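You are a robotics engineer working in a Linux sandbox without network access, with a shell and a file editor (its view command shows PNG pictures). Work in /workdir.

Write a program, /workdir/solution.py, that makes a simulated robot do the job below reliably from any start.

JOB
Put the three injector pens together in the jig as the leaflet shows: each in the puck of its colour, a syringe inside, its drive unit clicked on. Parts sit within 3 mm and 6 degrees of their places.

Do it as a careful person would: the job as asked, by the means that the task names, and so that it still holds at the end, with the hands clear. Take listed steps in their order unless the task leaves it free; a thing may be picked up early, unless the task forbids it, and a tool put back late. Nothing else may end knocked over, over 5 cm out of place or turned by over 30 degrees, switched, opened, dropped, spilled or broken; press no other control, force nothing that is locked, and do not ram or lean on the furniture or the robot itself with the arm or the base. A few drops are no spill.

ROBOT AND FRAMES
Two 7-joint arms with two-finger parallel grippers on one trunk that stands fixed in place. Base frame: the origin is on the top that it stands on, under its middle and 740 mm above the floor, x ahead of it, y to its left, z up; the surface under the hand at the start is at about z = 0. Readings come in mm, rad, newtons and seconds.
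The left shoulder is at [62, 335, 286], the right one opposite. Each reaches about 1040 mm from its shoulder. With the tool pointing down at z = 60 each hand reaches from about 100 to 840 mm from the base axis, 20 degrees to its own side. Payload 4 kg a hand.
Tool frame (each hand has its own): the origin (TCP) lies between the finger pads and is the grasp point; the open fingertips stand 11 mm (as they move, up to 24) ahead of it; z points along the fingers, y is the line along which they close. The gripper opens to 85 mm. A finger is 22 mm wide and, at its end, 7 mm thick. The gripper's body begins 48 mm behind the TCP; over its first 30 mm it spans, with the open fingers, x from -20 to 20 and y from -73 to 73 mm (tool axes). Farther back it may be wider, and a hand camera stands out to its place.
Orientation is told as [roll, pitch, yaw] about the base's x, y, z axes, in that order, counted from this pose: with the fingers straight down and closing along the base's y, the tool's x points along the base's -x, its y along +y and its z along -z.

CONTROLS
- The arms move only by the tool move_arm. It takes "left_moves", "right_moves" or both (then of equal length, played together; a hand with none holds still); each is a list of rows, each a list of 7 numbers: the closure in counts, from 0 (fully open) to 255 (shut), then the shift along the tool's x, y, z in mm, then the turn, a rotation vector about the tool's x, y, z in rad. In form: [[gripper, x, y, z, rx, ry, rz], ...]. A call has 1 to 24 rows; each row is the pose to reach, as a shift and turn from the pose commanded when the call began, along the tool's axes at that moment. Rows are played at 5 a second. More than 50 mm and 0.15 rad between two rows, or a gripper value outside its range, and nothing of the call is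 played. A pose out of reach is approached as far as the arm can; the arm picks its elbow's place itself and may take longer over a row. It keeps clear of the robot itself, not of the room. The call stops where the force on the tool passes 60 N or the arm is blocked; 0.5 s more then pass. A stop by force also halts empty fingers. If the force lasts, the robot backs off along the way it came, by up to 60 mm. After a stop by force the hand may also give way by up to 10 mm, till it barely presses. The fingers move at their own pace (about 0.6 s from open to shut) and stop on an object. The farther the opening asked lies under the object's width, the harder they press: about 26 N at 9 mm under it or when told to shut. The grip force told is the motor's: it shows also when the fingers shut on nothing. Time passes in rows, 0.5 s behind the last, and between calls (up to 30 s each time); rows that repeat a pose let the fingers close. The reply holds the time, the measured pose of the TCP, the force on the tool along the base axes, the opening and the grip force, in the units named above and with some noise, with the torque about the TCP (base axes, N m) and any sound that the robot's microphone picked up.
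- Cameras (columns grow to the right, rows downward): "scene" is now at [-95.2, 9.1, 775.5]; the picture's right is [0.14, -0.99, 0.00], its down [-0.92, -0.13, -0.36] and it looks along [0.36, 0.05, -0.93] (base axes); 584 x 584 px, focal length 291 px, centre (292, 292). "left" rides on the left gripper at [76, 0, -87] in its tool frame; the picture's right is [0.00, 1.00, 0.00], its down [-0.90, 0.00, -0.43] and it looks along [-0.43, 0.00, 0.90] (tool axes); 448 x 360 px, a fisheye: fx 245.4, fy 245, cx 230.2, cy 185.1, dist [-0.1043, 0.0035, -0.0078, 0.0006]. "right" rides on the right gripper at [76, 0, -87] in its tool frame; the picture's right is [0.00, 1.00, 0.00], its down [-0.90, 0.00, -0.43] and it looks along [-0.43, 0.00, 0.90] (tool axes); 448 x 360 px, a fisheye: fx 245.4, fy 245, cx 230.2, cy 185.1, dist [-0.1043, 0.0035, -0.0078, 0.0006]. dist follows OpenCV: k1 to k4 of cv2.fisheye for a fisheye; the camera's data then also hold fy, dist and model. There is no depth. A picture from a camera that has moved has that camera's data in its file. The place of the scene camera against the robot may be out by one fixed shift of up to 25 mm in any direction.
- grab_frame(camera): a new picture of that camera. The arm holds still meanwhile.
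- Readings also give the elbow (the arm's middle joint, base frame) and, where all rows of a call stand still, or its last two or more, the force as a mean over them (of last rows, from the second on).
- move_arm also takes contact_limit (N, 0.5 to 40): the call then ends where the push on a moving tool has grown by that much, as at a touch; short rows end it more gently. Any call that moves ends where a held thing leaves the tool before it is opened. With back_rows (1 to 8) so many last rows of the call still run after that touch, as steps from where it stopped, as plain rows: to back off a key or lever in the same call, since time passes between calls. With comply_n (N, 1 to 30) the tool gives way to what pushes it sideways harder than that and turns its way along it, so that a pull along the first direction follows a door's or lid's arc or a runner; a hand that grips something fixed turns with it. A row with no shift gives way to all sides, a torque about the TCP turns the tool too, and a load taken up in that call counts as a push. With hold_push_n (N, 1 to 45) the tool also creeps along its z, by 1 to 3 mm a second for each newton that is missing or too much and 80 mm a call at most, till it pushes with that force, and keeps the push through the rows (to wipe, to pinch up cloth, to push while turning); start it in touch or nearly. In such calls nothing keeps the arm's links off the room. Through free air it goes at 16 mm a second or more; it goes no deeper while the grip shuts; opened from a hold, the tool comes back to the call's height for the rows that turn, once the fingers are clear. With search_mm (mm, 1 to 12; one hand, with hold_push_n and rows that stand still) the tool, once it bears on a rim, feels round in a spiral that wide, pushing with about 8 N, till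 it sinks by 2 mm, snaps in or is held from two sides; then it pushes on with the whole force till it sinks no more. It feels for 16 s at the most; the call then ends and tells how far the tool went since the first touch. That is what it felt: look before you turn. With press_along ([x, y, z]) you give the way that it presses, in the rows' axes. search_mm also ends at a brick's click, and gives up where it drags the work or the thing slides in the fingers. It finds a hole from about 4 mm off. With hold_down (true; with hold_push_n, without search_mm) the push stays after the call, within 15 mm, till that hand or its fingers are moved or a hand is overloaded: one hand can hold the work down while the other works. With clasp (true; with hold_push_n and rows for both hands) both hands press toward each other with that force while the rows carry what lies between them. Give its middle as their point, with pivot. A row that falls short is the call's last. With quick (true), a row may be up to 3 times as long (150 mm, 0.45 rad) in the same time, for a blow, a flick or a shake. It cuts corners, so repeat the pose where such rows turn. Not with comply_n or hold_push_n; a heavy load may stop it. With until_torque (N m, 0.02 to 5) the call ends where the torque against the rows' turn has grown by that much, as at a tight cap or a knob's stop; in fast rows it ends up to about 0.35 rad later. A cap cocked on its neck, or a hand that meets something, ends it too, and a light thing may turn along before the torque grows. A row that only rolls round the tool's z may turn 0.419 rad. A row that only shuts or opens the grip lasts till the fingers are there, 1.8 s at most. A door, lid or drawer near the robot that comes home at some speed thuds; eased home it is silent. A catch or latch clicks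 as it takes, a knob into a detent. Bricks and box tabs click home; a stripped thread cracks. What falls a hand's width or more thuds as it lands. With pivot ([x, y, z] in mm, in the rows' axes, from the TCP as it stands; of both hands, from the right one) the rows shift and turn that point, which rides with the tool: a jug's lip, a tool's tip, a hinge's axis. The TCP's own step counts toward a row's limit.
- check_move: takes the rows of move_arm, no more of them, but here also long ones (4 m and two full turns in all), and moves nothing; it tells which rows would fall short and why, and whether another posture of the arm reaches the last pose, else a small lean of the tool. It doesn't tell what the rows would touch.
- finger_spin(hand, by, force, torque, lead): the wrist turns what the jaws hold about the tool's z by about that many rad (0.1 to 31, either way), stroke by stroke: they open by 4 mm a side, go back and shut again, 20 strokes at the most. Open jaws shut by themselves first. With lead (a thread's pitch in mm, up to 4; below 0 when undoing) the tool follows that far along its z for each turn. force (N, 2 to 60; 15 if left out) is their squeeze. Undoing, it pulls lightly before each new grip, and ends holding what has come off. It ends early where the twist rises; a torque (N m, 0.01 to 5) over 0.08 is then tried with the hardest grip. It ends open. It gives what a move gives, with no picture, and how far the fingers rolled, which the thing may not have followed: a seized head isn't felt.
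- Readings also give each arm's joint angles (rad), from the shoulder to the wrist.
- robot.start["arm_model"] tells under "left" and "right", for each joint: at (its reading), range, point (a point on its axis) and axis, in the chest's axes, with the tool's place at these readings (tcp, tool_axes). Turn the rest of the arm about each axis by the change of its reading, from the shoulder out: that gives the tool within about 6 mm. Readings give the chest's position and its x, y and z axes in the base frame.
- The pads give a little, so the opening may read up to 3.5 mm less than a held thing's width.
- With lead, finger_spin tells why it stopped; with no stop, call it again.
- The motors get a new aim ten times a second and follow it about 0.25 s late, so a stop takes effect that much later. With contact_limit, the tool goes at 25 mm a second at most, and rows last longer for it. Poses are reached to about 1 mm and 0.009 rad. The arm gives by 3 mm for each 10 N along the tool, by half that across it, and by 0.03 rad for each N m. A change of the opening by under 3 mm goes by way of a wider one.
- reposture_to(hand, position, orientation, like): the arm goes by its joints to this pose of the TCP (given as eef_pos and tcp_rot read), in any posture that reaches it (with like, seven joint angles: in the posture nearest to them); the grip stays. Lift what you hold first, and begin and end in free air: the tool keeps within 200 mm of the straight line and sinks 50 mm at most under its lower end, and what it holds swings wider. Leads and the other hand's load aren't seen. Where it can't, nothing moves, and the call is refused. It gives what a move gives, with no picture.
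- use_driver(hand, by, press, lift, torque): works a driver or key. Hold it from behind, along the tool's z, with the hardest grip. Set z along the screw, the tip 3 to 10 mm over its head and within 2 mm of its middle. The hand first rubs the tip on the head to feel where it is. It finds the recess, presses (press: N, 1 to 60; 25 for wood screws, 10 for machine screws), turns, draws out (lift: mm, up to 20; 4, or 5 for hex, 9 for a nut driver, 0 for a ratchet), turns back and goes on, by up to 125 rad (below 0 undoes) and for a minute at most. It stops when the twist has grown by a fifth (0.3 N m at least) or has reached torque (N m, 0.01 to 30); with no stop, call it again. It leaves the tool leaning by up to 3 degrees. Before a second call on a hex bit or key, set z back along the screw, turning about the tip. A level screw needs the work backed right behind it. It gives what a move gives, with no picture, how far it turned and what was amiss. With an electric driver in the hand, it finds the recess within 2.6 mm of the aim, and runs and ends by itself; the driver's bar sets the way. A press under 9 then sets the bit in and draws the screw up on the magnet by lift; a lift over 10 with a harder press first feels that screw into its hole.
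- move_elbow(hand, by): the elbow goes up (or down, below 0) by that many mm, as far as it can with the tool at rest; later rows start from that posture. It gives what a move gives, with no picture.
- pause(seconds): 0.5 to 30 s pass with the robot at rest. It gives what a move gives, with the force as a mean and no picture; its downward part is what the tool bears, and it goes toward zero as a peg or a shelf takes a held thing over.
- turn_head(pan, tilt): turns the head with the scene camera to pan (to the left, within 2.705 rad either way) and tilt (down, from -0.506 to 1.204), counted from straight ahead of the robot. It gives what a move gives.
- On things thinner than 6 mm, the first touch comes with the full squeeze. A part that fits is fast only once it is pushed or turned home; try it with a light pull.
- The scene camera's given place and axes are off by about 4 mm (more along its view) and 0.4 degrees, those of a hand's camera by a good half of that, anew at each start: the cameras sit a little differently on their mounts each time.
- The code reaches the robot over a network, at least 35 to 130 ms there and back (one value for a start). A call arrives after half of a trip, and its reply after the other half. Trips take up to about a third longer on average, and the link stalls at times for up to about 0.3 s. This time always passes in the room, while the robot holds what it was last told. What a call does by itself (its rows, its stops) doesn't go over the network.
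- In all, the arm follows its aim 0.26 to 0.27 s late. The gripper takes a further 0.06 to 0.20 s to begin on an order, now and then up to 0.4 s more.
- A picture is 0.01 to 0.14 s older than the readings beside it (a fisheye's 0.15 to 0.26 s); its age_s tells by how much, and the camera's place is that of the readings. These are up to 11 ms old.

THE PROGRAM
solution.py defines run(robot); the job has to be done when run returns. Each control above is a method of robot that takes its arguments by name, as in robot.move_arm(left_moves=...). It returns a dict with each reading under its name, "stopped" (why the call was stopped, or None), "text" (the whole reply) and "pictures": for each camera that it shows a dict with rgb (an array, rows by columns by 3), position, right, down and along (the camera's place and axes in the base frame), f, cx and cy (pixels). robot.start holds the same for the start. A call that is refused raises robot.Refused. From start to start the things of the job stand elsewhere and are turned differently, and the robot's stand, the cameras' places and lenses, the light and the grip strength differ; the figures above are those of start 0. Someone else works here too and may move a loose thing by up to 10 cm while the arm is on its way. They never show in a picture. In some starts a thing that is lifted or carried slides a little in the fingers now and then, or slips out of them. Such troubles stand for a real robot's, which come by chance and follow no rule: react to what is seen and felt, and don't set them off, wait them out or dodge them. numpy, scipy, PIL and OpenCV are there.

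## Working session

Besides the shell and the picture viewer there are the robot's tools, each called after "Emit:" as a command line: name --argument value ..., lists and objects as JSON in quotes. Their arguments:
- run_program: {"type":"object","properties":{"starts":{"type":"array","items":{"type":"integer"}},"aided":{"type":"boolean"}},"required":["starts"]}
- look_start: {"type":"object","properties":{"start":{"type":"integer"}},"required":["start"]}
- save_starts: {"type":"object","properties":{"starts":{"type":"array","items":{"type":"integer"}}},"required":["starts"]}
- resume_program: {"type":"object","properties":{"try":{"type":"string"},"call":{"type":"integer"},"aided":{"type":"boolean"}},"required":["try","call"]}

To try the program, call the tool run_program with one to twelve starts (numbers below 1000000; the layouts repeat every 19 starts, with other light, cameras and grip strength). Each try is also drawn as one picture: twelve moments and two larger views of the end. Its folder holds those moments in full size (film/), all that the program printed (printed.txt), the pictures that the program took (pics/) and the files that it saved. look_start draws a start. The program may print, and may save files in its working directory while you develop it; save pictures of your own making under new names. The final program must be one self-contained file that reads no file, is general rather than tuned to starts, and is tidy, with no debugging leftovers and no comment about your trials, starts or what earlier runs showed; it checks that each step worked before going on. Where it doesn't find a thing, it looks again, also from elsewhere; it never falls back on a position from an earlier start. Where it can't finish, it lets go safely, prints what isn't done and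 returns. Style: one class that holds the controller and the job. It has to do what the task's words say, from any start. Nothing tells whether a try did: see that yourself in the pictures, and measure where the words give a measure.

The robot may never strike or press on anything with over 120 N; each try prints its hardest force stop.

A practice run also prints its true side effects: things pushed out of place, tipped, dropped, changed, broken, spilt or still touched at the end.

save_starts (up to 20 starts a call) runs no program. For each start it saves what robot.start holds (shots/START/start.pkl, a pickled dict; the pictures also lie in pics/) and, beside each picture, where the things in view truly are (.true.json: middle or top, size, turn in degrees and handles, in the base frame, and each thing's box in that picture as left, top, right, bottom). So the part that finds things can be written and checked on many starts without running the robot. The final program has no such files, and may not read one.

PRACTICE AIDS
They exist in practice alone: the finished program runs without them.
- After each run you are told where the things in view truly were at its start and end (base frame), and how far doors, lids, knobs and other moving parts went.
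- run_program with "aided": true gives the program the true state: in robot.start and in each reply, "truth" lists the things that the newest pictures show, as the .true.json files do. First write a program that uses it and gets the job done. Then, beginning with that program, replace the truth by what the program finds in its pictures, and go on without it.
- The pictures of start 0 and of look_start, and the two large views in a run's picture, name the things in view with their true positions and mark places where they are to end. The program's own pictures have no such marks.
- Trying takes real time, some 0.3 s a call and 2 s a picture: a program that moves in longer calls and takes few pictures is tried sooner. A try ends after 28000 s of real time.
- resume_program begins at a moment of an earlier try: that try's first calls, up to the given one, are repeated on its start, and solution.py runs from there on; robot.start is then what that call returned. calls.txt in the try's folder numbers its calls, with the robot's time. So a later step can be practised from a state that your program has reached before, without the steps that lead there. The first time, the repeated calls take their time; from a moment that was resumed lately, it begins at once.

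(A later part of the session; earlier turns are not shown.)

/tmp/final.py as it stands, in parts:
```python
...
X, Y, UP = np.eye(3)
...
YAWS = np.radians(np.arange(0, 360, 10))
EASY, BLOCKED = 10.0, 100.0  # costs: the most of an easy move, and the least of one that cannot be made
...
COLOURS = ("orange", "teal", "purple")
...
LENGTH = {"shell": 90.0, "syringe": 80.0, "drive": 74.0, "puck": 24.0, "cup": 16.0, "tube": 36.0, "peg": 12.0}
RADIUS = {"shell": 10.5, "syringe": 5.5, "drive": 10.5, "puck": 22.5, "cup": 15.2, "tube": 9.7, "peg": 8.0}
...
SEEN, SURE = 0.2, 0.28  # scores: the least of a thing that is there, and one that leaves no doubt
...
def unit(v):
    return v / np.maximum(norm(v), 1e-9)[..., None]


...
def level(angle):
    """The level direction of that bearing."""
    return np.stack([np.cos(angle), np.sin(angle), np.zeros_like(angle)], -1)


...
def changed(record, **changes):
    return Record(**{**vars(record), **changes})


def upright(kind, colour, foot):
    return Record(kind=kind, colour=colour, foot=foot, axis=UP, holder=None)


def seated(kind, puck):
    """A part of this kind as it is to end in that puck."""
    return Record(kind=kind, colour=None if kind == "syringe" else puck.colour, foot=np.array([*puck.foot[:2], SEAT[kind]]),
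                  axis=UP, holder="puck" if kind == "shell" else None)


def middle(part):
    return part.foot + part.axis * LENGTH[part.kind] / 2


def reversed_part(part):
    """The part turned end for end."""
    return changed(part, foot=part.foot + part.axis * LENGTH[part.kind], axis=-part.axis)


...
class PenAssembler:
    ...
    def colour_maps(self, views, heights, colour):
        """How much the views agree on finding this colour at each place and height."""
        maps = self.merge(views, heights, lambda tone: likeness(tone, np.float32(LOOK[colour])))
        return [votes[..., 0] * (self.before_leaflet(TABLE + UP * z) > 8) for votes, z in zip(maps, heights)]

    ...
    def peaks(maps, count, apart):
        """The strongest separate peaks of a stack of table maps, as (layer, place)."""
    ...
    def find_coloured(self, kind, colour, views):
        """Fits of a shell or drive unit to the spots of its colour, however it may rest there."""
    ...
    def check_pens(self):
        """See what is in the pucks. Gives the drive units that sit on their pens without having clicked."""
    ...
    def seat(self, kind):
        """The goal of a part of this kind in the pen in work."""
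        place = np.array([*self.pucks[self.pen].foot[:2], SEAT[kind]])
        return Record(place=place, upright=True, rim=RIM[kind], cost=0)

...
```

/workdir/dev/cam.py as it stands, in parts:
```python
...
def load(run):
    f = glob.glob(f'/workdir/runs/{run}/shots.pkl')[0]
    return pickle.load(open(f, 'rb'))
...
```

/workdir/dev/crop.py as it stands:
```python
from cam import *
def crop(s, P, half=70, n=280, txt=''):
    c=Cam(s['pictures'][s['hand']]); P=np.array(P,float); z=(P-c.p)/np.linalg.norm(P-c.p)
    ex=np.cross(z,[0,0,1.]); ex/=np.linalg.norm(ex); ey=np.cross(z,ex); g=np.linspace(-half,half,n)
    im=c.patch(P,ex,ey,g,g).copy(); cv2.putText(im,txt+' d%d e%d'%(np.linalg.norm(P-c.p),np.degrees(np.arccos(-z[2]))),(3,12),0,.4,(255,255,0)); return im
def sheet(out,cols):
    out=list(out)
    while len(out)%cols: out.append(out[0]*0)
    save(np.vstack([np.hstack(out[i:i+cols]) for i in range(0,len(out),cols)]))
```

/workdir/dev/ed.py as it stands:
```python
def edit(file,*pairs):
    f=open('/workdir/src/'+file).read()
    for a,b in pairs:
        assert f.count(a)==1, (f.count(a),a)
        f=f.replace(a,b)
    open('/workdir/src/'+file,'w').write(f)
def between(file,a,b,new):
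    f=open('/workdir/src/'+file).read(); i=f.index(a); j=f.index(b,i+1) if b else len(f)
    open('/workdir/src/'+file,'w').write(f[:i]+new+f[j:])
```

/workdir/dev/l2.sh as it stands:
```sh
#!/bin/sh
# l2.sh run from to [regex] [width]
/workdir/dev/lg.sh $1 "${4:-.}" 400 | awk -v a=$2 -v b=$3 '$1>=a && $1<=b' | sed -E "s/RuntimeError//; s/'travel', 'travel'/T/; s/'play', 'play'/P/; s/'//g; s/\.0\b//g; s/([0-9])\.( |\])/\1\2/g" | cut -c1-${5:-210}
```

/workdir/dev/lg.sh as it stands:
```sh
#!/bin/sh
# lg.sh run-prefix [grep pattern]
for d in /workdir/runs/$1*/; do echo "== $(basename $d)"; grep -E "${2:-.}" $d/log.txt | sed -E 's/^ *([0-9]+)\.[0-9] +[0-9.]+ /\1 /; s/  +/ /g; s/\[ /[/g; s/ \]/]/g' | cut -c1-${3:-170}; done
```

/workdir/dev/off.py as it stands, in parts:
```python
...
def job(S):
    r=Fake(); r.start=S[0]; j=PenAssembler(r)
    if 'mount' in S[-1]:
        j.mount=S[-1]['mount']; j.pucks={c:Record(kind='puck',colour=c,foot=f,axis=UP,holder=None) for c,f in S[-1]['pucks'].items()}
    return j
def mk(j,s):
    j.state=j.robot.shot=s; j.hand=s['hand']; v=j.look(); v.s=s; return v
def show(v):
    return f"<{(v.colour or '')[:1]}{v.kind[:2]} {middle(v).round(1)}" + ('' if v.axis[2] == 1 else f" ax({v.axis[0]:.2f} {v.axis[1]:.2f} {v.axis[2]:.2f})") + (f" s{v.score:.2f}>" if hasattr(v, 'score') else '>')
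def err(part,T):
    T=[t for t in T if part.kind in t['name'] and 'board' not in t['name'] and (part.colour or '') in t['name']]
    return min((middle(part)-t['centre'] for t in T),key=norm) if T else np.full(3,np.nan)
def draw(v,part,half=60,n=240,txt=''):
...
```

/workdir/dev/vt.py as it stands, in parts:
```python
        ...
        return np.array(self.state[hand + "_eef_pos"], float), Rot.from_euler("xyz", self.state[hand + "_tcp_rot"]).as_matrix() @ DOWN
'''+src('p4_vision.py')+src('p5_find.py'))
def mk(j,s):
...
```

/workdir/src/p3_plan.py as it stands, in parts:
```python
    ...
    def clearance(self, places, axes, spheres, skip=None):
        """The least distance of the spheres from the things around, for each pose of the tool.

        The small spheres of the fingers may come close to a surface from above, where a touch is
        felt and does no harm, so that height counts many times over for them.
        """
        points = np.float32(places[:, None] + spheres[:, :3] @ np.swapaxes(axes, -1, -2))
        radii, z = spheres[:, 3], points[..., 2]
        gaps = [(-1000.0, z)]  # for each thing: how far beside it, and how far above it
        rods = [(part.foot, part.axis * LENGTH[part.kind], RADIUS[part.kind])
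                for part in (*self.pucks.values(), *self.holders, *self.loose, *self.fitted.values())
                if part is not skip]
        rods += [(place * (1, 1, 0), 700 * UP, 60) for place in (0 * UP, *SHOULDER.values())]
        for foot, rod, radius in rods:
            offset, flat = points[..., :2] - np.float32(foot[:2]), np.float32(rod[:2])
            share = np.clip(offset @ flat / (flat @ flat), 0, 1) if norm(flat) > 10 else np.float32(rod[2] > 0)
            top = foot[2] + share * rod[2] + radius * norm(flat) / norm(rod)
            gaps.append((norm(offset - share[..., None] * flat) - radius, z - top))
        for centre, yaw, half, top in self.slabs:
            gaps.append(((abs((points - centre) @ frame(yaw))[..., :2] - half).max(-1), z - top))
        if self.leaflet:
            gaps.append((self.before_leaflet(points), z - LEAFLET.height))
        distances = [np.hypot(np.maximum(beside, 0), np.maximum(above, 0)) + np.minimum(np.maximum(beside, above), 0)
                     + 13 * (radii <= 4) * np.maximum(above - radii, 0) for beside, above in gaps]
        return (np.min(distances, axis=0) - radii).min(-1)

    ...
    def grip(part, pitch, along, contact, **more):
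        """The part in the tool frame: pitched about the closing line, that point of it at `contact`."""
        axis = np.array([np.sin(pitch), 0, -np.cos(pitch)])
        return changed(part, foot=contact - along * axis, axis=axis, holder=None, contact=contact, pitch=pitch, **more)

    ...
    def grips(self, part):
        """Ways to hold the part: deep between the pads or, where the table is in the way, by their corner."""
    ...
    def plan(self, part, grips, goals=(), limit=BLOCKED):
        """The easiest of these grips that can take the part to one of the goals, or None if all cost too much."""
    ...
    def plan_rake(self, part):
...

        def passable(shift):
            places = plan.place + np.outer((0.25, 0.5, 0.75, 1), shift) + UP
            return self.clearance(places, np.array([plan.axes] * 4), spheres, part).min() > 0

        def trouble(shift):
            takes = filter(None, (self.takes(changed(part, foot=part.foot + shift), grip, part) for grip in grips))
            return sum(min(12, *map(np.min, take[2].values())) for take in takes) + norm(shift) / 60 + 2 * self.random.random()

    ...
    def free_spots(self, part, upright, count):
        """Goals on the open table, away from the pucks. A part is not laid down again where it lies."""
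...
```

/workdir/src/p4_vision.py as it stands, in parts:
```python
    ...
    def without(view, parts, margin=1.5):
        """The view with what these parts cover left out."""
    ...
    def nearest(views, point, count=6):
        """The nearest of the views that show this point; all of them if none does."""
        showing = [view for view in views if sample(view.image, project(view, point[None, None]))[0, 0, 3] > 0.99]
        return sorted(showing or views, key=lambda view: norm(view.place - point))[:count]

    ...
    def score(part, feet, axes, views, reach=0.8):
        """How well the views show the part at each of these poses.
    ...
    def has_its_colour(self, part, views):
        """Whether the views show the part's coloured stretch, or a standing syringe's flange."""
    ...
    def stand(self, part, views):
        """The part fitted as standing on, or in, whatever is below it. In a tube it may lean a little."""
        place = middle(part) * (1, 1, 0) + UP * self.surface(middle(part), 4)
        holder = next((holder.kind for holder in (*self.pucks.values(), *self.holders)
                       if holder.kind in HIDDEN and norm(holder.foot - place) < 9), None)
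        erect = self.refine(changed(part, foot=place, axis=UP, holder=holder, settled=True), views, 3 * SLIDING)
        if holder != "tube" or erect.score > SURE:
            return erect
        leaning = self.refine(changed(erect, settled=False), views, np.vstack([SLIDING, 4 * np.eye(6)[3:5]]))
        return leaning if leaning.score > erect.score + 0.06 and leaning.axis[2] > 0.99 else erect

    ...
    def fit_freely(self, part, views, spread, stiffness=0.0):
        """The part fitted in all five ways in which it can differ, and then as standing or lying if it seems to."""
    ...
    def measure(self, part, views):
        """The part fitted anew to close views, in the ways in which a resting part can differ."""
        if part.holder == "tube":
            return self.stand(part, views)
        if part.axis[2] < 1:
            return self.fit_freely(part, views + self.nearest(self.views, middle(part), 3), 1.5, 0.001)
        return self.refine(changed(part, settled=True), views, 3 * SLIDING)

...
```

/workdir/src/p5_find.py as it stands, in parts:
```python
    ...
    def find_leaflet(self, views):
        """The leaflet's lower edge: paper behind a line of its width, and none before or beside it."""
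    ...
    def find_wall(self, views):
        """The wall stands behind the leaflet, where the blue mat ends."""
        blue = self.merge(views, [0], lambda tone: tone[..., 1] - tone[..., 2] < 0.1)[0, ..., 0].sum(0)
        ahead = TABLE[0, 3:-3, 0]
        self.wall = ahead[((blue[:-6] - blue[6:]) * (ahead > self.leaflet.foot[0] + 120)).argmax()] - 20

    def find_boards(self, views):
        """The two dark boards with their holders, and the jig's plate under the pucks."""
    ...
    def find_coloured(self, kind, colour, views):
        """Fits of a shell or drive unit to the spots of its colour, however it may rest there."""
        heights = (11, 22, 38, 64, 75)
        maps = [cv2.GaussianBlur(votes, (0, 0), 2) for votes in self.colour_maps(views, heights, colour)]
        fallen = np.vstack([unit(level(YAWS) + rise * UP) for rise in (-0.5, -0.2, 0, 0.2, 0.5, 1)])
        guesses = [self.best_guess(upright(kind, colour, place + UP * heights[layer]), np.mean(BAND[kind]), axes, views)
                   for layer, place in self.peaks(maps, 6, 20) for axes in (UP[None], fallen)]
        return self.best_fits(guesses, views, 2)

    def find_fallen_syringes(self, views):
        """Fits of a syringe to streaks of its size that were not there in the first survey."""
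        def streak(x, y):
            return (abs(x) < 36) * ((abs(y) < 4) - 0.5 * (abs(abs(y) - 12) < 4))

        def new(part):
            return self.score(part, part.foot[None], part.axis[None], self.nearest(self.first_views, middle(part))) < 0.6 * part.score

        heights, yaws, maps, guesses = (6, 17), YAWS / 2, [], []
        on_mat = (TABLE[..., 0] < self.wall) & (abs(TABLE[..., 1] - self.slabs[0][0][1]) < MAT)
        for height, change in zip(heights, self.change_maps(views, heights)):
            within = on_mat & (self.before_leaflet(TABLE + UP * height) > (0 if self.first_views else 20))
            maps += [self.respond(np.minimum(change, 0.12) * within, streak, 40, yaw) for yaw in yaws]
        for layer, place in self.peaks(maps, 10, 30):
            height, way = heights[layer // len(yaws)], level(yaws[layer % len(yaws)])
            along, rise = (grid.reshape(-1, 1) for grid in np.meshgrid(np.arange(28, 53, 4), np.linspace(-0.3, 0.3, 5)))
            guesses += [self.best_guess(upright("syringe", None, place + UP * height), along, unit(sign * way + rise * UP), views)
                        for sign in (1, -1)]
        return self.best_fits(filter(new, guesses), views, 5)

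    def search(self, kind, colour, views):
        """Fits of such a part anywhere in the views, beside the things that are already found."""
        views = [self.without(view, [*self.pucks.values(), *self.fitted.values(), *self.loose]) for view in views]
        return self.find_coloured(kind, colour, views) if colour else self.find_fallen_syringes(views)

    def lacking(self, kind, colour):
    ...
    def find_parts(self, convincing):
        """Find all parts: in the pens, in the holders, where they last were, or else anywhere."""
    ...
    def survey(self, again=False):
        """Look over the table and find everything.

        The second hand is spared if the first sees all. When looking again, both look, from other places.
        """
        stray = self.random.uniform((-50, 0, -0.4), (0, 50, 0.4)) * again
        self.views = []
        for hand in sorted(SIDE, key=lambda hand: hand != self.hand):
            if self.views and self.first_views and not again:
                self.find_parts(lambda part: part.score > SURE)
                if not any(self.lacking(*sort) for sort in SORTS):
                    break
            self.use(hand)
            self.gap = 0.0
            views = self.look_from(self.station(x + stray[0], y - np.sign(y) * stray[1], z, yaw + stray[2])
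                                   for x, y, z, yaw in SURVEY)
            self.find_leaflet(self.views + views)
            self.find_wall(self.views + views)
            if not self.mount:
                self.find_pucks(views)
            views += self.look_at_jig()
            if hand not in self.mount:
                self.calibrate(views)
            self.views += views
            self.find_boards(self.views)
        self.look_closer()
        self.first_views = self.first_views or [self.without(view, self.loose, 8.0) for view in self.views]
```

```bash
cd /workdir && dev/lg.sh 026_start140 'DROP|MISHAP|PICK|RAKE|inspect|set_down|>>|rake|play failed' 200 | grep -v 'snap' | head -80
```

```text
== 026_start140
188 l inspect #25 <pdr [318.2 -115.6 16.2] ax(0.07 0.99 -0.15) s0.49> <pdr [317.9 -115.6 15.6] ax(0.08 0.99 -0.12) s0.49> err[0.9 -0.6 -0.4] tilt 97/100
188 l PICK <pdr [317.9 -115.6 15.6] ax(0.08 0.99 -0.12) s0.49> right gap 35 cost 8.5 pitch 52 contact [5.1 0. 16.8] s 36 lean 45
250 r set_down None -> <pdr [250.3 80.6 37.] s0.37>
250 r PICK <osh [285.1 233.5 57.] s0.42> right gap 41 cost 0.0 pitch 0 contact [0. 0. 5.] s 60 lean 0
269 r DROP <osh [372.1 134.7 159.1] ax(0.00 0.00 1.00) s0.42>
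271 r MISHAP fit ('shell',) orange RuntimeError('dropped on purpose') ['fit', 'line_up', 'view_of_rim', 'travel', 'travel', 'play']
393 r inspect #48 <osh [304.7 183.8 10.5] ax(-0.89 -0.45 0.00) s0.40> <osh [305.2 183.8 10.5] ax(-0.89 -0.45 0.00) s0.40> err[1.2 0.8 0.5] tilt 90/90
393 r MISHAP fit ('shell',) orange RuntimeError('no way to grip the shell') ['fit', 'fetch', 'advance']
583 l inspect #76 <osh [305.8 183.8 10.5] ax(-0.89 -0.45 0.00) s0.40> <osh [305.6 183.7 10.5] ax(-0.89 -0.45 0.00) s0.40> err[1.6 0.7 0.5] tilt 90/90
583 l MISHAP fit ('shell',) orange RuntimeError('no way to grip the shell') ['fit', 'fetch', 'advance']
769 r inspect #102 <osh [305.2 183.7 10.5] ax(-0.89 -0.45 0.00) s0.40> <osh [305.1 183.8 10.5] ax(-0.89 -0.45 0.00) s0.39> err[1.1 0.8 0.5] tilt 90/90
769 r MISHAP fit ('shell',) orange RuntimeError('no way to grip the shell') ['fit', 'fetch', 'advance']
951 l inspect #128 <osh [306. 183.9 10.5] ax(-0.90 -0.45 0.00) s0.40> <osh [305.8 183.8 10.5] ax(-0.89 -0.45 0.00) s0.40> err[1.8 0.8 0.5] tilt 90/90
951 l MISHAP fit ('shell',) orange RuntimeError('no way to grip the shell') ['fit', 'fetch', 'advance']
1115 r PICK <tsh [220.2 207.1 57.] s0.41> right gap 41 cost 4.3 pitch 0 contact [0. 0. 5.] s 60 lean 0
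1160 r PICK <psh [349.1 260.4 57.] s0.43> right gap 41 cost 1.0 pitch -15 contact [0. 0. 5.] s 60 lean 15
1203 r inspect #164 <osh [305.1 183.5 10.5] ax(-0.89 -0.45 0.00) s0.40> <osh [305.2 183.5 10.5] ax(-0.89 -0.45 0.00) s0.40> err[1.2 0.5 0.5] tilt 90/90
1203 r RAKE <osh [305.2 183.5 10.5] ax(-0.89 -0.45 0.00) s0.40> right [-77.9 -45. 0.] gap 13 cost 0.6 pitch -90 contact [-0. 0. 32.6] s 45 lean 0
1234 r rake orange -> <osh [227.2 138.4 10.5] ax(-0.89 -0.45 0.00) s0.39>
1254 r inspect #169 <osh [227.2 138.4 10.5] ax(-0.89 -0.45 0.00) s0.39> <osh [265. 158.1 10.5] ax(-0.89 -0.45 0.00) s0.39> err[1. 0.1 0.5] tilt 90/91
1254 r PICK <osh [265. 158.1 10.5] ax(-0.89 -0.45 0.00) s0.39> right gap 28 cost 13.3 pitch -52 contact [-6.9 0. 19.1] s 50 lean 39
1306 r set_down orange -> <osh [248.9 -25. 45.] s0.32>
1306 r PICK <osh [248.9 -25. 45.] s0.32> right gap 41 cost 0.4 pitch 0 contact [0. 0. 5.] s 60 lean 0
1341 r >> the right tool went since the first touch: [-2.2, -1.6, 0.3]
1341 r >> stopped in row 9 (right hand): it sank and bears again, or is held from two sides
1344 r PICK <sy [192.9 271.9 52.] s0.40> right gap 35 cost 0.9 pitch -15 contact [0. 0. 7.] s 79 lean 15
1377 r PICK <sy [257.7 298.5 52.] s0.43> right gap 35 cost 1.0 pitch -15 contact [0. 0. 7.] s 79 lean 15
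1391 r DROP <sy [365.3 84.4 201.8] ax(-0.00 0.00 1.00) s0.43>
1393 r MISHAP fit ('syringe',) teal RuntimeError('dropped on purpose') ['fit', 'line_up', 'view_of_rim', 'travel', 'travel', 'play']
1588 l inspect #213 <sy [509.6 89.4 6.] ax(0.32 0.95 0.03) s0.30> <sy [510. 89.6 6.] ax(0.33 0.94 0.03) s0.33> err[2. -1.4 -0.] tilt 88/88
1588 l PICK <sy [510. 89.6 6.] ax(0.33 0.94 0.03) s0.33> left gap 25 cost 7.1 pitch -130 contact [7.8 0. 20.6] s 36 lean 42
1623 l set_down teal -> <sy [460.6 260.9 6.8] ax(0.15 0.99 -0.00)>
1649 l inspect #220 <sy [460.6 260.9 6.8] ax(0.15 0.99 -0.00)> <sy [460.8 260.1 6.] ax(0.14 0.99 0.03) s0.32> err[0.8 -0.9 -0.] tilt 88/88
1649 l PICK <sy [460.8 260.1 6.] ax(0.14 0.99 0.03) s0.32> left gap 25 cost 2.9 pitch 42 contact [7.4 0. 21.] s 50 lean 46
1698 l PICK <sy [322.8 325.1 52.] s0.44> left gap 35 cost 0.8 pitch -15 contact [0. 0. 7.] s 79 lean 15
1730 l PICK <odr [427.1 -234.5 49.] s0.43> left gap 41 cost 1.0 pitch -15 contact [0. 0. 5.] s 60 lean 15
1749 l DROP <odr [379.2 125. 204.9] ax(-0.00 -0.00 1.00) s0.43>
1750 l MISHAP fit ('drive',) orange RuntimeError('dropped on purpose') ['fit', 'line_up', 'view_of_rim', 'travel', 'travel', 'play']
1862 l inspect #250 <odr [441.2 100. 10.5] ax(0.81 0.59 0.00) s0.48> <odr [440.9 100. 14.5] ax(0.80 0.59 -0.13) s0.50> err[0.9 0. -0.5] tilt 98/98
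1862 l PICK <odr [440.9 100. 14.5] ax(0.80 0.59 -0.13) s0.50> left gap 35 cost 3.5 pitch -90 contact [-0. 0. 14.7] s 50 lean 8
1899 l set_down orange -> <odr [205.2 -129.6 12.] ax(0.50 0.86 -0.08)>
1919 l inspect #257 <odr [205.2 -129.6 12.] ax(0.50 0.86 -0.08)> <odr [203.4 -131.8 10.5] ax(0.51 0.86 0.00) s0.51> err[0.4 -0.8 0.5] tilt 90/90
1919 l PICK <odr [203.4 -131.8 10.5] ax(0.51 0.86 0.00) s0.51> right gap 35 cost 6.3 pitch 52 contact [5.1 0. 16.8] s 50 lean 38
1962 r >> heard: thud
1963 r >> stopped in row 3 (right hand): the held thing left the tool
1963 r play failed 32 from [213.3 -115.5 83.5] to [176.5 137.1 125.7] at [177.5 74.3 173.5] q [0.8 0.8 -0.3 1.8 0.2 1.2 -0.2] [0.4 0.9 -0.9 1.5 0. 1.3 1.2] want [0.9 0.7 0. 1.5 -0.5 1.5 1.6]
1963 r MISHAP fit ('drive',) orange RuntimeError('stopped in row 3 (right hand): the held thing left the tool; the commanded pose is now the measured one') ['fit', 'fetch', 'advance', 'w', 'set_down',
2122 l inspect #285 <odr [155.3 -15.1 10.5] ax(0.61 -0.79 0.00) s0.52> <odr [155.3 -15.4 10.5] ax(0.61 -0.79 0.00) s0.52> err[1.3 0.6 -0.5] tilt 90/90
2122 l PICK <odr [155.3 -15.4 10.5] ax(0.61 -0.79 0.00) s0.52> left gap 35 cost 5.5 pitch 52 contact [5.1 0. 16.8] s 50 lean 38
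2165 l set_down orange -> <odr [280.7 -280.3 37.] s0.36>
2165 l PICK <odr [280.7 -280.3 37.] s0.36> left gap 41 cost 2.1 pitch 0 contact [0. 0. 5.] s 60 lean 0
2190 l >> heard: thud
2190 l >> stopped in row 16 (left hand): the held thing left the tool
2190 l play failed 19 from [281.1 -280. 120.9] to [371.4 135.2 233.5] at [390. 9.8 225.9] q [1.3 1. 0.3 0.9 -0.3 1.3 -2.1] [1. 0.4 0.4 1.6 -0.2 1.1 -1.7] want [0.6 0.2 0. 1.9 -0. 1.1 -1.6]
2190 l MISHAP fit ('drive',) orange RuntimeError('stopped in row 16 (left hand): the held thing left the tool; the commanded pose is now the measured one') ['fit', 'line_up', 'view_of_rim', 'travel', 
2384 r inspect #322 <odr [291.2 -118.6 10.5] ax(-0.98 -0.18 0.00) s0.51> <odr [291.2 -118.7 10.5] ax(-0.98 -0.18 0.00) s0.50> err[1.2 0.3 -0.5] tilt 90/90
2384 r PICK <odr [291.2 -118.7 10.5] ax(-0.98 -0.18 0.00) s0.50> left gap 35 cost 15.9 pitch 52 contact [5.1 0. 16.8] s 36 lean 38
2450 l set_down orange -> <odr [252.4 -280. 37.] s0.37>
2450 l PICK <odr [252.4 -280. 37.] s0.37> right gap 41 cost 3.9 pitch -15 contact [0. 0. 5.] s 60 lean 15
2504 r PICK <tdr [500.5 151.7 37.] s0.47> right gap 41 cost 0.9 pitch 0 contact [0. 0. 5.] s 60 lean 0
2541 r PICK <pdr [250.4 80.6 37.] s0.41> right gap 41 cost 0.0 pitch 0 contact [0. 0. 5.] s 60 lean 0
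```

```bash
cd /workdir && dev/l2.sh 026_start140 2190 2390 '.' 170 | head -30; dev/l2.sh 026_start140 393 590 '.' 170 | head -30; python - <<'E'
import pickle,numpy as np
np.set_printoptions(precision=1,suppress=True,linewidth=200)
S=pickle.load(open('/workdir/runs/026_start140/shots.pkl','rb'))
for i,s in enumerate(S):
    if 2190<s['time_s']<2390 or 393<s['time_s']<500: h=s['hand']; print(i,s['time_s'],h[0],np.array(s[h+'_eef_pos']).round(),np.array(s[h+'_tcp_rot']),np.array(s[h+'_joint angles']),s['tag'][-30:])
E
```

```text
2190 l >> heard: thud
2190 l >> stopped in row 16 (left hand): the held thing left the tool
2190 l play failed 19 from [281.1 -280 120.9] to [371.4 135.2 233.5] at [390 9.8 225.9] q [1.3 1 0.3 0.9 -0.3 1.3 -2.1] [1 0.4 0.4 1.6 -0.2 1.1 -1.7] want [0.6 0.2 0 1.9 
2190 l MISHAP fit (drive,) orange (stopped in row 16 (left hand): the held thing left the tool; the commanded pose is now the measured one) [fit, line_up, view_of_rim, T,
2197 l posture [-0.1 0.1 0.7 1.8 -0.1 1.3 -0.4] [331.3 544.7 295]
2209 l posture [-0.1 0.2 0.8 1.7 -0.2 1.3 -0.2] [336 585.5 295]
2222 l posture [0 0.2 0.8 1.7 -0.1 1.3 -0.8] [361.4 549.3 295]
2278 l posture [-0.2 0.3 0.6 1.6 -0.2 1.3 -0.7] [380 590 295]
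2320 r find_parts 6 3 <odr [291.6 -118.9 10.5] ax(-0.98 -0.18 0.00) s0.47>
2343 r posture [1.4 0.3 0.7 2.2 -0.3 0.7 -1.7] [285.6 -102.5 141.8]
2356 r find_parts 6 3 <odr [291.2 -118.6 10.5] ax(-0.98 -0.18 0.00) s0.51>
2356 r SURVEY #297-320 leaflet [532.5 62.5] 1 wall 725 slabs [371.4 50]-90 [272.5 265]22 [377.5 -195]175 fitted 6
2356 r odr 0.51 [291 -119 10] err[1.2 0.4 -0.5] tilt 90/90 | tdr 0.47 ok | pdr 0.41 ok |
2384 r inspect #322 <odr [291.2 -118.6 10.5] ax(-0.98 -0.18 0.00) s0.51> <odr [291.2 -118.7 10.5] ax(-0.98 -0.18 0.00) s0.50> err[1.2 0.3 -0.5] tilt 90/90
2384 r PICK <odr [291.2 -118.7 10.5] ax(-0.98 -0.18 0.00) s0.50> left gap 35 cost 15.9 pitch 52 contact [5.1 0 16.8] s 36 lean 38
393 r inspect #48 <osh [304.7 183.8 10.5] ax(-0.89 -0.45 0.00) s0.40> <osh [305.2 183.8 10.5] ax(-0.89 -0.45 0.00) s0.40> err[1.2 0.8 0.5] tilt 90/90
393 r MISHAP fit (shell,) orange (no way to grip the shell) [fit, fetch, advance]
416 r posture [-0 0.1 0.7 1.8 -0.1 1.3 -0.7] [335.3 -553.2 295]
427 r posture [-0.1 0.2 0.7 1.7 -0.1 1.3 -0.6] [357.1 -556.5 295]
481 r posture [-0.2 0.3 0.7 1.6 -0.2 1.3 -0.7] [380 -590 295]
523 l find_parts 0 9 <osh [305.2 184.2 10.5] ax(-0.90 -0.44 0.00) s0.43>
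545 l posture [1.1 0.3 0.6 2.3 -0.2 0.7 -1.7] [302.6 166.9 141.8]
555 l find_parts 0 9 <osh [305.8 183.8 10.5] ax(-0.89 -0.45 0.00) s0.40>
555 l SURVEY #51-74 leaflet [532.5 62.5] 1 wall 725 slabs [371.4 50]-90 [272.5 265]22 [377.5 -195]175 fitted 0
555 l tdr 0.50 ok | sy 0.47 ok | sy 0.46 ok | odr 0.46 ok | psh 0.44 ok | sy 0.43 ok | tsh 0.41 ok | pdr 0.41 ok | osh 0.40 [306 184 10] err[1.8 0.8 0.5] tilt 90/90 |
574 l posture [1.2 0.3 0.7 2.3 -0.3 0.7 -1.7] [303.2 166.5 141.8]
583 l inspect #76 <osh [305.8 183.8 10.5] ax(-0.89 -0.45 0.00) s0.40> <osh [305.6 183.7 10.5] ax(-0.89 -0.45 0.00) s0.40> err[1.6 0.7 0.5] tilt 90/90
583 l MISHAP fit (shell,) orange (no way to grip the shell) [fit, fetch, advance]
49 416.3 r [ 335. -553.  294.] [ 0.  -0.   1.6] [-0.   0.1  0.7  1.8 -0.1  1.3 -0.7] ersist/survey/survey/look_from
50 420.4 r [ 404. -213.  294.] [ 0.   0.  -3.1] [ 0.5  0.2  0.2  1.7 -0.   1.3 -0.2] ersist/survey/survey/look_from
51 427.9 r [ 357. -558.  295.] [0.  0.  1.7] [-0.1  0.2  0.7  1.7 -0.1  1.3 -0.6] ersist/survey/survey/look_from
52 432.1 r [ 428. -215.  294.] [ 0.  -0.  -2.9] [ 0.5  0.2  0.2  1.7 -0.   1.3 -0.1] ersist/survey/survey/look_from
53 436.5 r [ 316. -306.  294.] [ 0.   0.  -1.6] [ 0.2 -0.1  0.1  2.   0.   1.2  1.4] ersist/survey/survey/look_from
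54 440.7 r [306.   4. 294.] [-0.   0.  -1.4] [ 0.8  0.3 -0.1  1.6  0.   1.3  0.7] ersist/survey/survey/look_from
55 442.9 r [256. 136. 294.] [ 0.   0.  -1.3] [ 1.   0.5 -0.2  1.3  0.1  1.4  0.6] ersist/survey/survey/look_from
56 449.9 r [258. 136. 294.] [ 0.  -0.   2.3] [ 1.4  0.5  0.4  1.3 -0.2  1.4 -1.9] ersist/survey/survey/look_from
57 453.1 r [365.  58. 189.] [0.  0.  2.3] [ 1.1  0.6  0.4  1.5 -0.2  1.1 -1.6] y/survey/look_at_jig/look_from
58 458.9 r [353.  42. 156.] [ 0.   0.  -2.7] [ 1.   0.5  0.1  1.6 -0.   1.  -0.4] y/survey/look_at_jig/look_from
59 462.4 r [370.  50. 227.] [ 0.   0.  -1.8] [ 0.8  0.5 -0.1  1.5  0.1  1.2  0.4] y/survey/look_at_jig/look_from
60 466.8 r [391.  48. 156.] [ 0.   0.  -0.1] [ 0.5  0.7 -0.5  1.5  0.4  1.1  1.9] y/survey/look_at_jig/look_from
61 483.5 l [358. 556. 295.] [ 0.   0.  -1.8] [-0.3  0.2  0.4  1.7 -0.1  1.3 -0.7] ersist/survey/survey/look_from
62 487.7 l [426. 217. 296.] [-0.  -0.   2.9] [ 0.2  0.2 -0.1  1.7  0.   1.3 -0.1] ersist/survey/survey/look_from
63 492.1 l [317. 307. 294.] [0.  0.  1.6] [-0.1 -0.1 -0.1  2.  -0.   1.2  1.4] ersist/survey/survey/look_from
64 496.2 l [305.  -4. 294.] [-0.  -0.   1.4] [ 0.6  0.3 -0.5  1.6  0.1  1.3  0.6] ersist/survey/survey/look_from
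65 498.3 l [ 257. -137.  294.] [0.  0.  1.2] [ 0.9  0.5 -0.5  1.2  0.3  1.4  0.5] ersist/survey/survey/look_from
293 2197.9 l [332. 545. 295.] [-0.  -0.  -1.9] [-0.1  0.1  0.7  1.8 -0.1  1.3 -0.4] ersist/survey/survey/look_from
294 2202.1 l [404. 206. 295.] [-0.   0.   2.8] [ 0.5  0.1  0.2  1.7 -0.   1.3  0. ] ersist/survey/survey/look_from
295 2209.7 l [336. 585. 295.] [-0. -0. -2.] [-0.1  0.2  0.8  1.7 -0.2  1.3 -0.2] ersist/survey/survey/look_from
296 2213.9 l [406. 243. 296.] [ 0.  -0.   2.7] [ 0.4  0.1  0.2  1.8 -0.   1.3  0.2] ersist/survey/survey/look_from
297 2222.8 l [362. 549. 295.] [-0.   0.  -1.6] [ 0.   0.2  0.8  1.7 -0.1  1.3 -0.8] ersist/survey/survey/look_from
298 2227.0 l [432. 208. 295.] [-0.  -0.  -3.1] [ 0.5  0.2  0.2  1.7 -0.   1.3 -0.3] ersist/survey/survey/look_from
299 2231.6 l [322. 299. 296.] [-0.   0.   1.8] [ 0.3 -0.1  0.2  2.   0.   1.2  1.2] ersist/survey/survey/look_from
300 2236.0 l [310. -11. 294.] [ 0.  -0.   1.6] [ 0.9  0.3 -0.1  1.6  0.   1.3  0.5] ersist/survey/survey/look_from
301 2238.6 l [ 261. -131.  295.] [ 0.  -0.   1.4] [ 1.1  0.5 -0.2  1.3  0.1  1.4  0.5] ersist/survey/survey/look_from
302 2245.6 l [ 261. -129.  295.] [ 0.  0. -2.] [ 1.4  0.5  0.4  1.3 -0.2  1.4 -2.1] ersist/survey/survey/look_from
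303 2249.2 l [364.  42. 190.] [-0.  -0.  -2.1] [ 1.1  0.4  0.4  1.8 -0.2  1.  -1.6] y/survey/look_at_jig/look_from
304 2255.1 l [352.  51. 156.] [ 0.  -0.   3.1] [ 0.9  0.4  0.2  1.9 -0.1  0.9 -0.6] y/survey/look_at_jig/look_from
305 2261.0 l [372.  51. 228.] [0.  0.  1.4] [ 0.6  0.3 -0.1  1.7  0.   1.1  1. ] y/survey/look_at_jig/look_from
306 2264.3 l [391.  56. 155.] [0.  0.  0.3] [ 0.4  0.5 -0.3  1.8  0.2  0.9  2. ] y/survey/look_at_jig/look_from
307 2280.6 r [ 362. -549.  296.] [0.  0.  1.6] [-0.2  0.2  0.5  1.7 -0.1  1.3 -0.8] ersist/survey/survey/look_from
308 2284.7 r [ 431. -210.  294.] [-0.  -0.   3.1] [ 0.3  0.2 -0.   1.7 -0.   1.3 -0.3] ersist/survey/survey/look_from
309 2289.1 r [ 321. -299.  295.] [-0.  -0.  -1.8] [ 0.  -0.1 -0.1  2.  -0.   1.2  1.2] ersist/survey/survey/look_from
310 2293.3 r [311.  11. 294.] [-0.   0.  -1.6] [ 0.7  0.3 -0.4  1.5  0.1  1.3  0.4] ersist/survey/survey/look_from
311 2295.4 r [260. 129. 295.] [ 0.  -0.  -1.4] [ 0.9  0.5 -0.4  1.3  0.2  1.4  0.4] ersist/survey/survey/look_from
312 2302.4 r [261. 130. 296.] [-0.  -0.   2.1] [ 1.3  0.5  0.2  1.3 -0.1  1.4 -2.2] ersist/survey/survey/look_from
313 2305.8 r [366.  59. 190.] [0.  0.  2.1] [ 1.   0.5  0.2  1.5 -0.1  1.1 -1.9] y/survey/look_at_jig/look_from
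314 2309.3 r [352.  49. 157.] [ 0.   0.  -3.1] [ 0.9  0.6 -0.1  1.6  0.   1.  -0.9] y/survey/look_at_jig/look_from
315 2314.0 r [371.  49. 228.] [ 0.   0.  -1.6] [ 0.6  0.5 -0.5  1.5  0.2  1.2  0.4] y/survey/look_at_jig/look_from
316 2320.6 r [390.  43. 156.] [ 0.   0.  -0.3] [ 0.7  0.6 -0.3  1.5  0.2  1.   1.8] y/survey/look_at_jig/look_from
317 2343.9 r [ 285. -102.  142.] [0.  0.  1.9] [ 1.4  0.3  0.7  2.2 -0.3  0.7 -1.7] ok_closer/look_round/look_from
318 2350.4 r [ 278. -131.  142.] [-0.   0.  -2.4] [ 1.   0.2  0.3  2.2 -0.1  0.7  0.1] ok_closer/look_round/look_from
319 2356.2 r [ 308. -124.  142.] [-0.   0.  -0.3] [ 0.6  0.3 -0.1  2.1  0.1  0.7  2.1] ok_closer/look_round/look_from
320 2373.0 r [ 288. -100.  141.] [0.  0.  1.7] [ 1.2  0.3  0.5  2.2 -0.2  0.7 -2. ] t/inspect/look_round/look_from
321 2379.6 r [ 276. -127.  142.] [ 0.  -0.  -2.6] [ 0.9  0.2  0.2  2.2 -0.1  0.7 -0.2] t/inspect/look_round/look_from
322 2384.3 r [ 305. -130.  142.] [-0.  -0.  -0.7] [ 0.5  0.3 -0.2  2.2  0.1  0.7  1.7] t/inspect/look_round/look_from
```

```bash
cd /workdir && cat > /tmp/e.py <<'E'
import sys; sys.path.insert(0,'dev')
from ed import *
edit('p5_find.py',('for axes in (UP[None], fallen)]','for axes in (UP[None], -UP[None], fallen)]'),
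('uniform((-50, 0, -0.4), (0, 50, 0.4))','uniform((-20, 0, -0.4), (0, 50, 0.4))'))
edit('p4_vision.py',('In a tube it may lean a little.','In a holder it may lean a little.'),
('if holder != "tube" or erect.score > SURE:','if not holder or erect.score > SURE:'),
('''        if part.holder == "tube":
''','''        if part.holder in ("cup", "tube"):
'''))
between('p3_plan.py','        def passable(shift):','        def trouble','''        def passable(shift):
            places = plan.place + np.outer(np.linspace(0, 1, 13), shift) + UP
            clear = self.clearance(places, np.array([plan.axes] * 13), spheres, part)
            return clear.min() > min(clear[0] - 0.5, 5)

''')
E
python /tmp/e.py; cat > dev/g7.py <<'E'
import sys; sys.path.insert(0,'dev')
from off import *
S=load('026_start129'); j=job(S)
V=[mk(j,s) for s in S[228:248]]
j.find_leaflet(V); j.find_wall(V); j.find_boards(V); j.views=V
j.clicked={'orange','teal'}; j.fitted={('syringe',c):1 for c in COLOURS}; j.pen='purple'
j.find_parts(lambda p:p.score>SEEN); print([show(p) for p in j.loose])
p=j.loose[0]; T=[t for s in S[228:248] for t in s['truth']]; print(err(p,T), [t['tilt'] for t in T if t['name'].startswith('purple dr')][:1])
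sheet([draw(v,p) for v in j.nearest(V,middle(p))],6)
g=j.grips(p); pl=j.plan(p,g,j.free_spots(p,False,5),EASY*2); print(pl and (pl.cost,pl.hand,np.degrees(pl.grip.pitch),pl.place,pl.axes[:,2]))
# leaning shell
V=[mk(j,s) for s in S[69:89]]; j.views=V; j.loose=[];j.fitted={}
sh=j.stand(upright('shell','teal',np.array([197,226,12.])),V); print(show(sh))
for i in (68,89,110,131,152):
    v=mk(j,S[i]); q=j.measure(sh,[v]); print(i,show(q),err(q,S[i]['truth']),np.degrees(np.arccos(q.axis[2])).round(1))
E
python dev/g7.py
```

```text
[]Traceback (most recent call last):
  File "/workdir/dev/g7.py", line 8, in <module>
    p=j.loose[0]; T=[t for s in S[228:248] for t in s['truth']]; print(err(p,T), [t['tilt'] for t in T if t['name'].startswith('purple dr')][:1])
      ~~~~~~~^^^
IndexError: list index out of range
```

View /tmp/a.png

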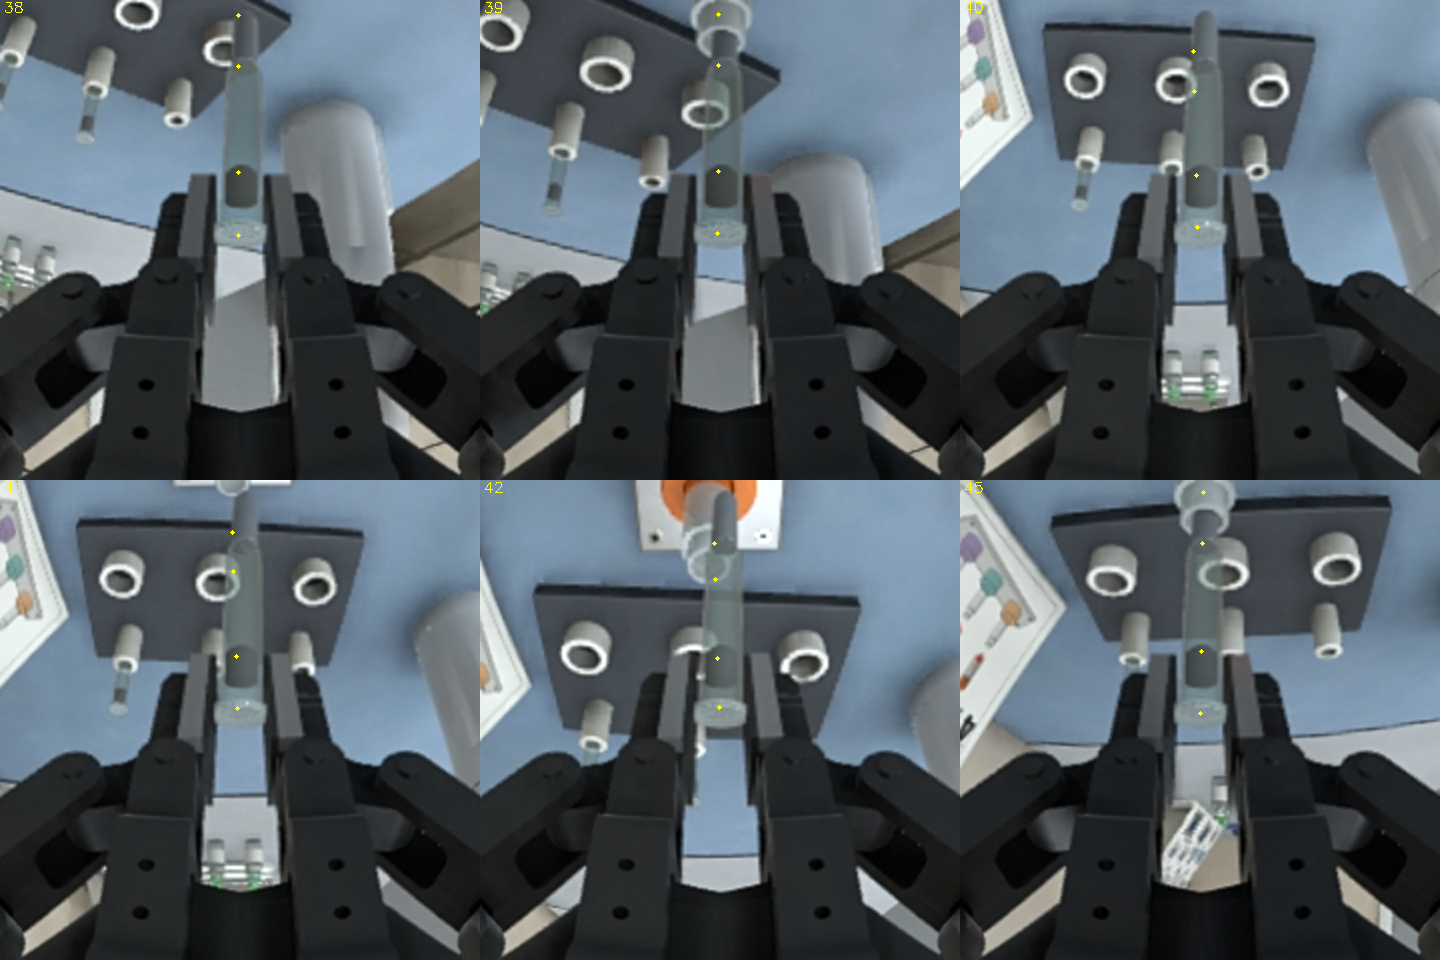

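```bash
cd /workdir && cat > dev/g7.py <<'E'
import sys; sys.path.insert(0,'dev')
from off import *
S=load('026_start129'); j=job(S)
V=[mk(j,s) for s in S[228:248]]
j.find_leaflet(V); j.find_wall(V); j.find_boards(V); j.views=V
T=[t for s in S[228:248] for t in s['truth'] if t['name'].startswith('purple dr')]; print(T[0])
p=reversed_part(upright('drive','purple',np.array(T[0]['centre'])-37*UP)); q=j.fit_freely(p,V,2.5); print(show(q),err(q,T), j.has_its_colour(q,V), q.foot+q.axis*74)
sheet([draw(v,q) for v in j.nearest(V,middle(p))],6)
heights = (11, 22, 38, 64, 75)
j.check_pens()
W=[j.without(view, [*j.pucks.values(), *j.fitted.values()]) for view in V]
maps = [cv2.GaussianBlur(votes, (0, 0), 2) for votes in j.colour_maps(W, heights, 'purple')]
print(j.peaks(maps,6,20)); print([show(f) for f in j.find_coloured('drive','purple',W)])
E
python dev/g7.py
```

```text
{'name': 'purple drive unit', 'centre': [262.0, -91.0, 129.0], 'size': [21.0, 21.0, 74.0], 'yaw': 40.0, 'tilt': 17, 'foot_top_z': [91.0, 168.0]}
<pdr [265.7 -86.6 122.1] ax(0.12 0.10 -0.99) s0.17> [ 3.7  4.4 -6.9] False [270.2 -82.9  85.5]
[(np.int64(4), array([ 450., -195.,    0.])), (np.int64(4), array([ 217.5, -150. ,    0. ])), (np.int64(3), array([437.5, -60. ,   0. ])), (np.int64(4), array([ 230., -125.,    0.])), (np.int64(0), array([ 152.5, -265. ,    0. ])), (np.int64(3), array([ 217.5, -170. ,    0. ]))]
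['<pdr [ 271.4 -120.6   10.8] ax(-1.00 -0.00 -0.01) s0.32>', '<pdr [ 217.5 -198.7   18.9] ax(-0.35 0.93 -0.05) s0.13>']
```

View /tmp/a.png

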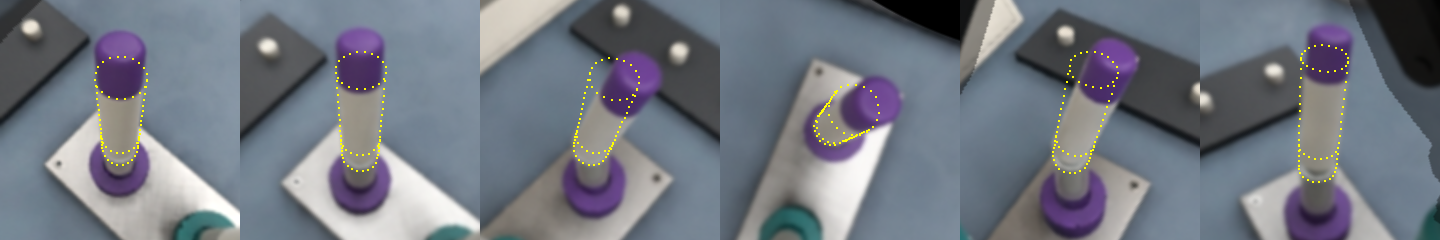

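```bash
cd /workdir && python - <<'E'
import pickle,numpy as np
S=pickle.load(open('/workdir/runs/026_start129/shots.pkl','rb')); last=None
for i,s in enumerate(S):
    for t in s['truth']:
        if t['name'].startswith('purple dr') and i>222 and (t['centre'],t['tilt'])!=last: last=(t['centre'],t['tilt']); print(i,s['time_s'],last,s['tag'][-30:],np.round(s[s['hand']+'_eef_pos']))
E
dev/l2.sh 026_start129 1812 3200 'find_parts|thud|>>' 150 | head -50
```

```text
223 1635.9 ([336.0, -151.0, 37.0], 0) step2/fit/line_up/view_of_rim [268.   2. 231.]
228 1683.3 ([262.0, -91.0, 129.0], 17) ersist/survey/survey/look_from [381. 589. 296.]
314 2202.8 ([283.0, -99.0, 128.0], 23) ok_closer/look_round/look_from [ 262. -102.  152.]
315 2209.5 ([281.0, -97.0, 129.0], 20) ok_closer/look_round/look_from [278. -73. 152.]
316 2213.7 ([271.0, -94.0, 129.0], 15) ok_closer/look_round/look_from [294. -91. 150.]
317 2232.7 ([208.0, -121.0, 37.0], 180) ok_closer/look_round/look_from [ 220. -113.  179.]
1812 r find_parts 8 0
1927 l find_parts 8 0
2040 r find_parts 8 1 <pdr [433.3 -39.3 41] ax(0.17 -0.79 0.59) s0.23>
2068 r find_parts 8 0
2184 l find_parts 8 1 <pdr [275.8 -89.6 20.5] ax(-0.77 -0.64 0.00) s0.17>
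2213 l find_parts 8 1 <pdr [238.3 -110.7 47] s0.12>
2241 l find_parts 8 0
2358 r find_parts 8 0
2417 r find_parts 8 0
2479 l find_parts 8 0
2544 l find_parts 8 0
2605 r find_parts 8 0
2728 l find_parts 8 1 <pdr [755.4 228.6 39.7] ax(0.35 -0.63 0.70) s0.11>
2728 l find_parts 8 0
2851 r find_parts 8 0
2964 l find_parts 8 1 <pdr [716.6 223 10.5] ax(0.64 -0.77 0.00) s0.11>
2964 l find_parts 8 0
3035 l find_parts 8 0
3094 r find_parts 8 0
```

```bash
cd /workdir && cat > /tmp/e.py <<'E'
import sys; sys.path.insert(0,'dev')
from ed import *
edit('p5_find.py',('''    def find_fallen_syringes(self, views):''','''    def find_askew(self, colour, views):
        """A fit of a drive unit as sitting askew on the neck of its pen."""
        drive = upright("drive", colour, seated("drive", self.pucks[colour]).foot + 5 * UP)
        axes = np.vstack([unit(UP + lean * level(YAWS)) for lean in (0.15, 0.3, 0.45)])
        scores = self.score(drive, drive.foot + 0 * axes, axes, self.nearest(views, middle(drive)), 3.0)
        return self.fit_freely(changed(drive, axis=axes[scores.argmax()]), views, 2.5)

    def find_fallen_syringes(self, views):'''),
('''        return self.find_coloured(kind, colour, views) if colour else self.find_fallen_syringes(views)
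''','''        if not colour:
            return self.find_fallen_syringes(views)
        askew = [self.find_askew(colour, views)] if kind == "drive" and ("shell", colour) in self.fitted else []
        return askew + self.find_coloured(kind, colour, views)
'''))
edit('p3_plan.py',('''        rods = [(part.foot, part.axis * LENGTH[part.kind], RADIUS[part.kind])
                for part in (*self.pucks.values(), *self.holders, *self.loose, *self.fitted.values())
''','''        unseen = [seated("drive", puck) for puck in self.pucks.values() if self.unsure]
        rods = [(part.foot, part.axis * LENGTH[part.kind], RADIUS[part.kind])
                for part in (*self.pucks.values(), *self.holders, *self.loose, *self.fitted.values(), *unseen)
'''))
E
python /tmp/e.py; cat > dev/g7.py <<'E'
import sys; sys.path.insert(0,'dev')
from off import *
S=load('026_start129'); out=[]
for a,b in ((228,248),(320,340)):
    j=job(S); V=[mk(j,s) for s in S[a:b]]
    j.find_leaflet(V); j.find_wall(V); j.find_boards(V); j.views=V
    j.clicked={'orange','teal'}; j.fitted={('syringe',c):1 for c in COLOURS}; j.pen='purple'
    j.find_parts(lambda p:p.score>SEEN); print([show(p) for p in j.loose])
    p=j.loose[0]; T=[t for s in S[a:b] for t in s['truth']]; print(err(p,T), [t['tilt'] for t in T if t['name'].startswith('purple dr')][:1])
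    out+=[draw(v,p) for v in j.nearest(V,middle(p))]
    g=j.grips(p)
    for goals in ([j.seat('drive')],j.free_spots(p,True,9),j.free_spots(p,False,5)):
        pl=j.plan(p,g,goals); print(pl and (pl.cost,pl.hand,np.degrees(pl.grip.pitch),pl.place,pl.axes[:,2]))
sheet(out,6)
V=[mk(j,s) for s in S[69:89]]; j.views=V; j.loose=[];j.fitted={}
sh=j.stand(upright('shell','teal',np.array([197,226,12.])),V); print(show(sh))
for i in (68,89,110,131,152):
    v=mk(j,S[i]); q=j.measure(sh,[v]); print(i,show(q),err(q,S[i]['truth']),np.degrees(np.arccos(q.axis[2])).round(1))
E
python dev/g7.py
```

```text
['<pdr [262.2 -90.  129.5] ax(-0.23 -0.19 0.95) s0.44>']
[0.2 1.  0.5] [17]
(np.float64(1.1052959589730664), 'left', np.float64(0.0), array([255.7, -95.4, 156.1]), array([ 0.2,  0.2, -1. ]))
(np.float64(1.1804253847020785), 'left', np.float64(0.0), array([255.7, -95.4, 156.1]), array([ 0.2,  0.2, -1. ]))
(np.float64(2.3580866647962977), 'left', np.float64(0.0), array([255.7, -95.4, 156.1]), array([ 0.2,  0.2, -1. ]))
[]Traceback (most recent call last):
  File "/workdir/dev/g7.py", line 9, in <module>
    p=j.loose[0]; T=[t for s in S[a:b] for t in s['truth']]; print(err(p,T), [t['tilt'] for t in T if t['name'].startswith('purple dr')][:1])
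      ~~~~~~~^^^
IndexError: list index out of range
```

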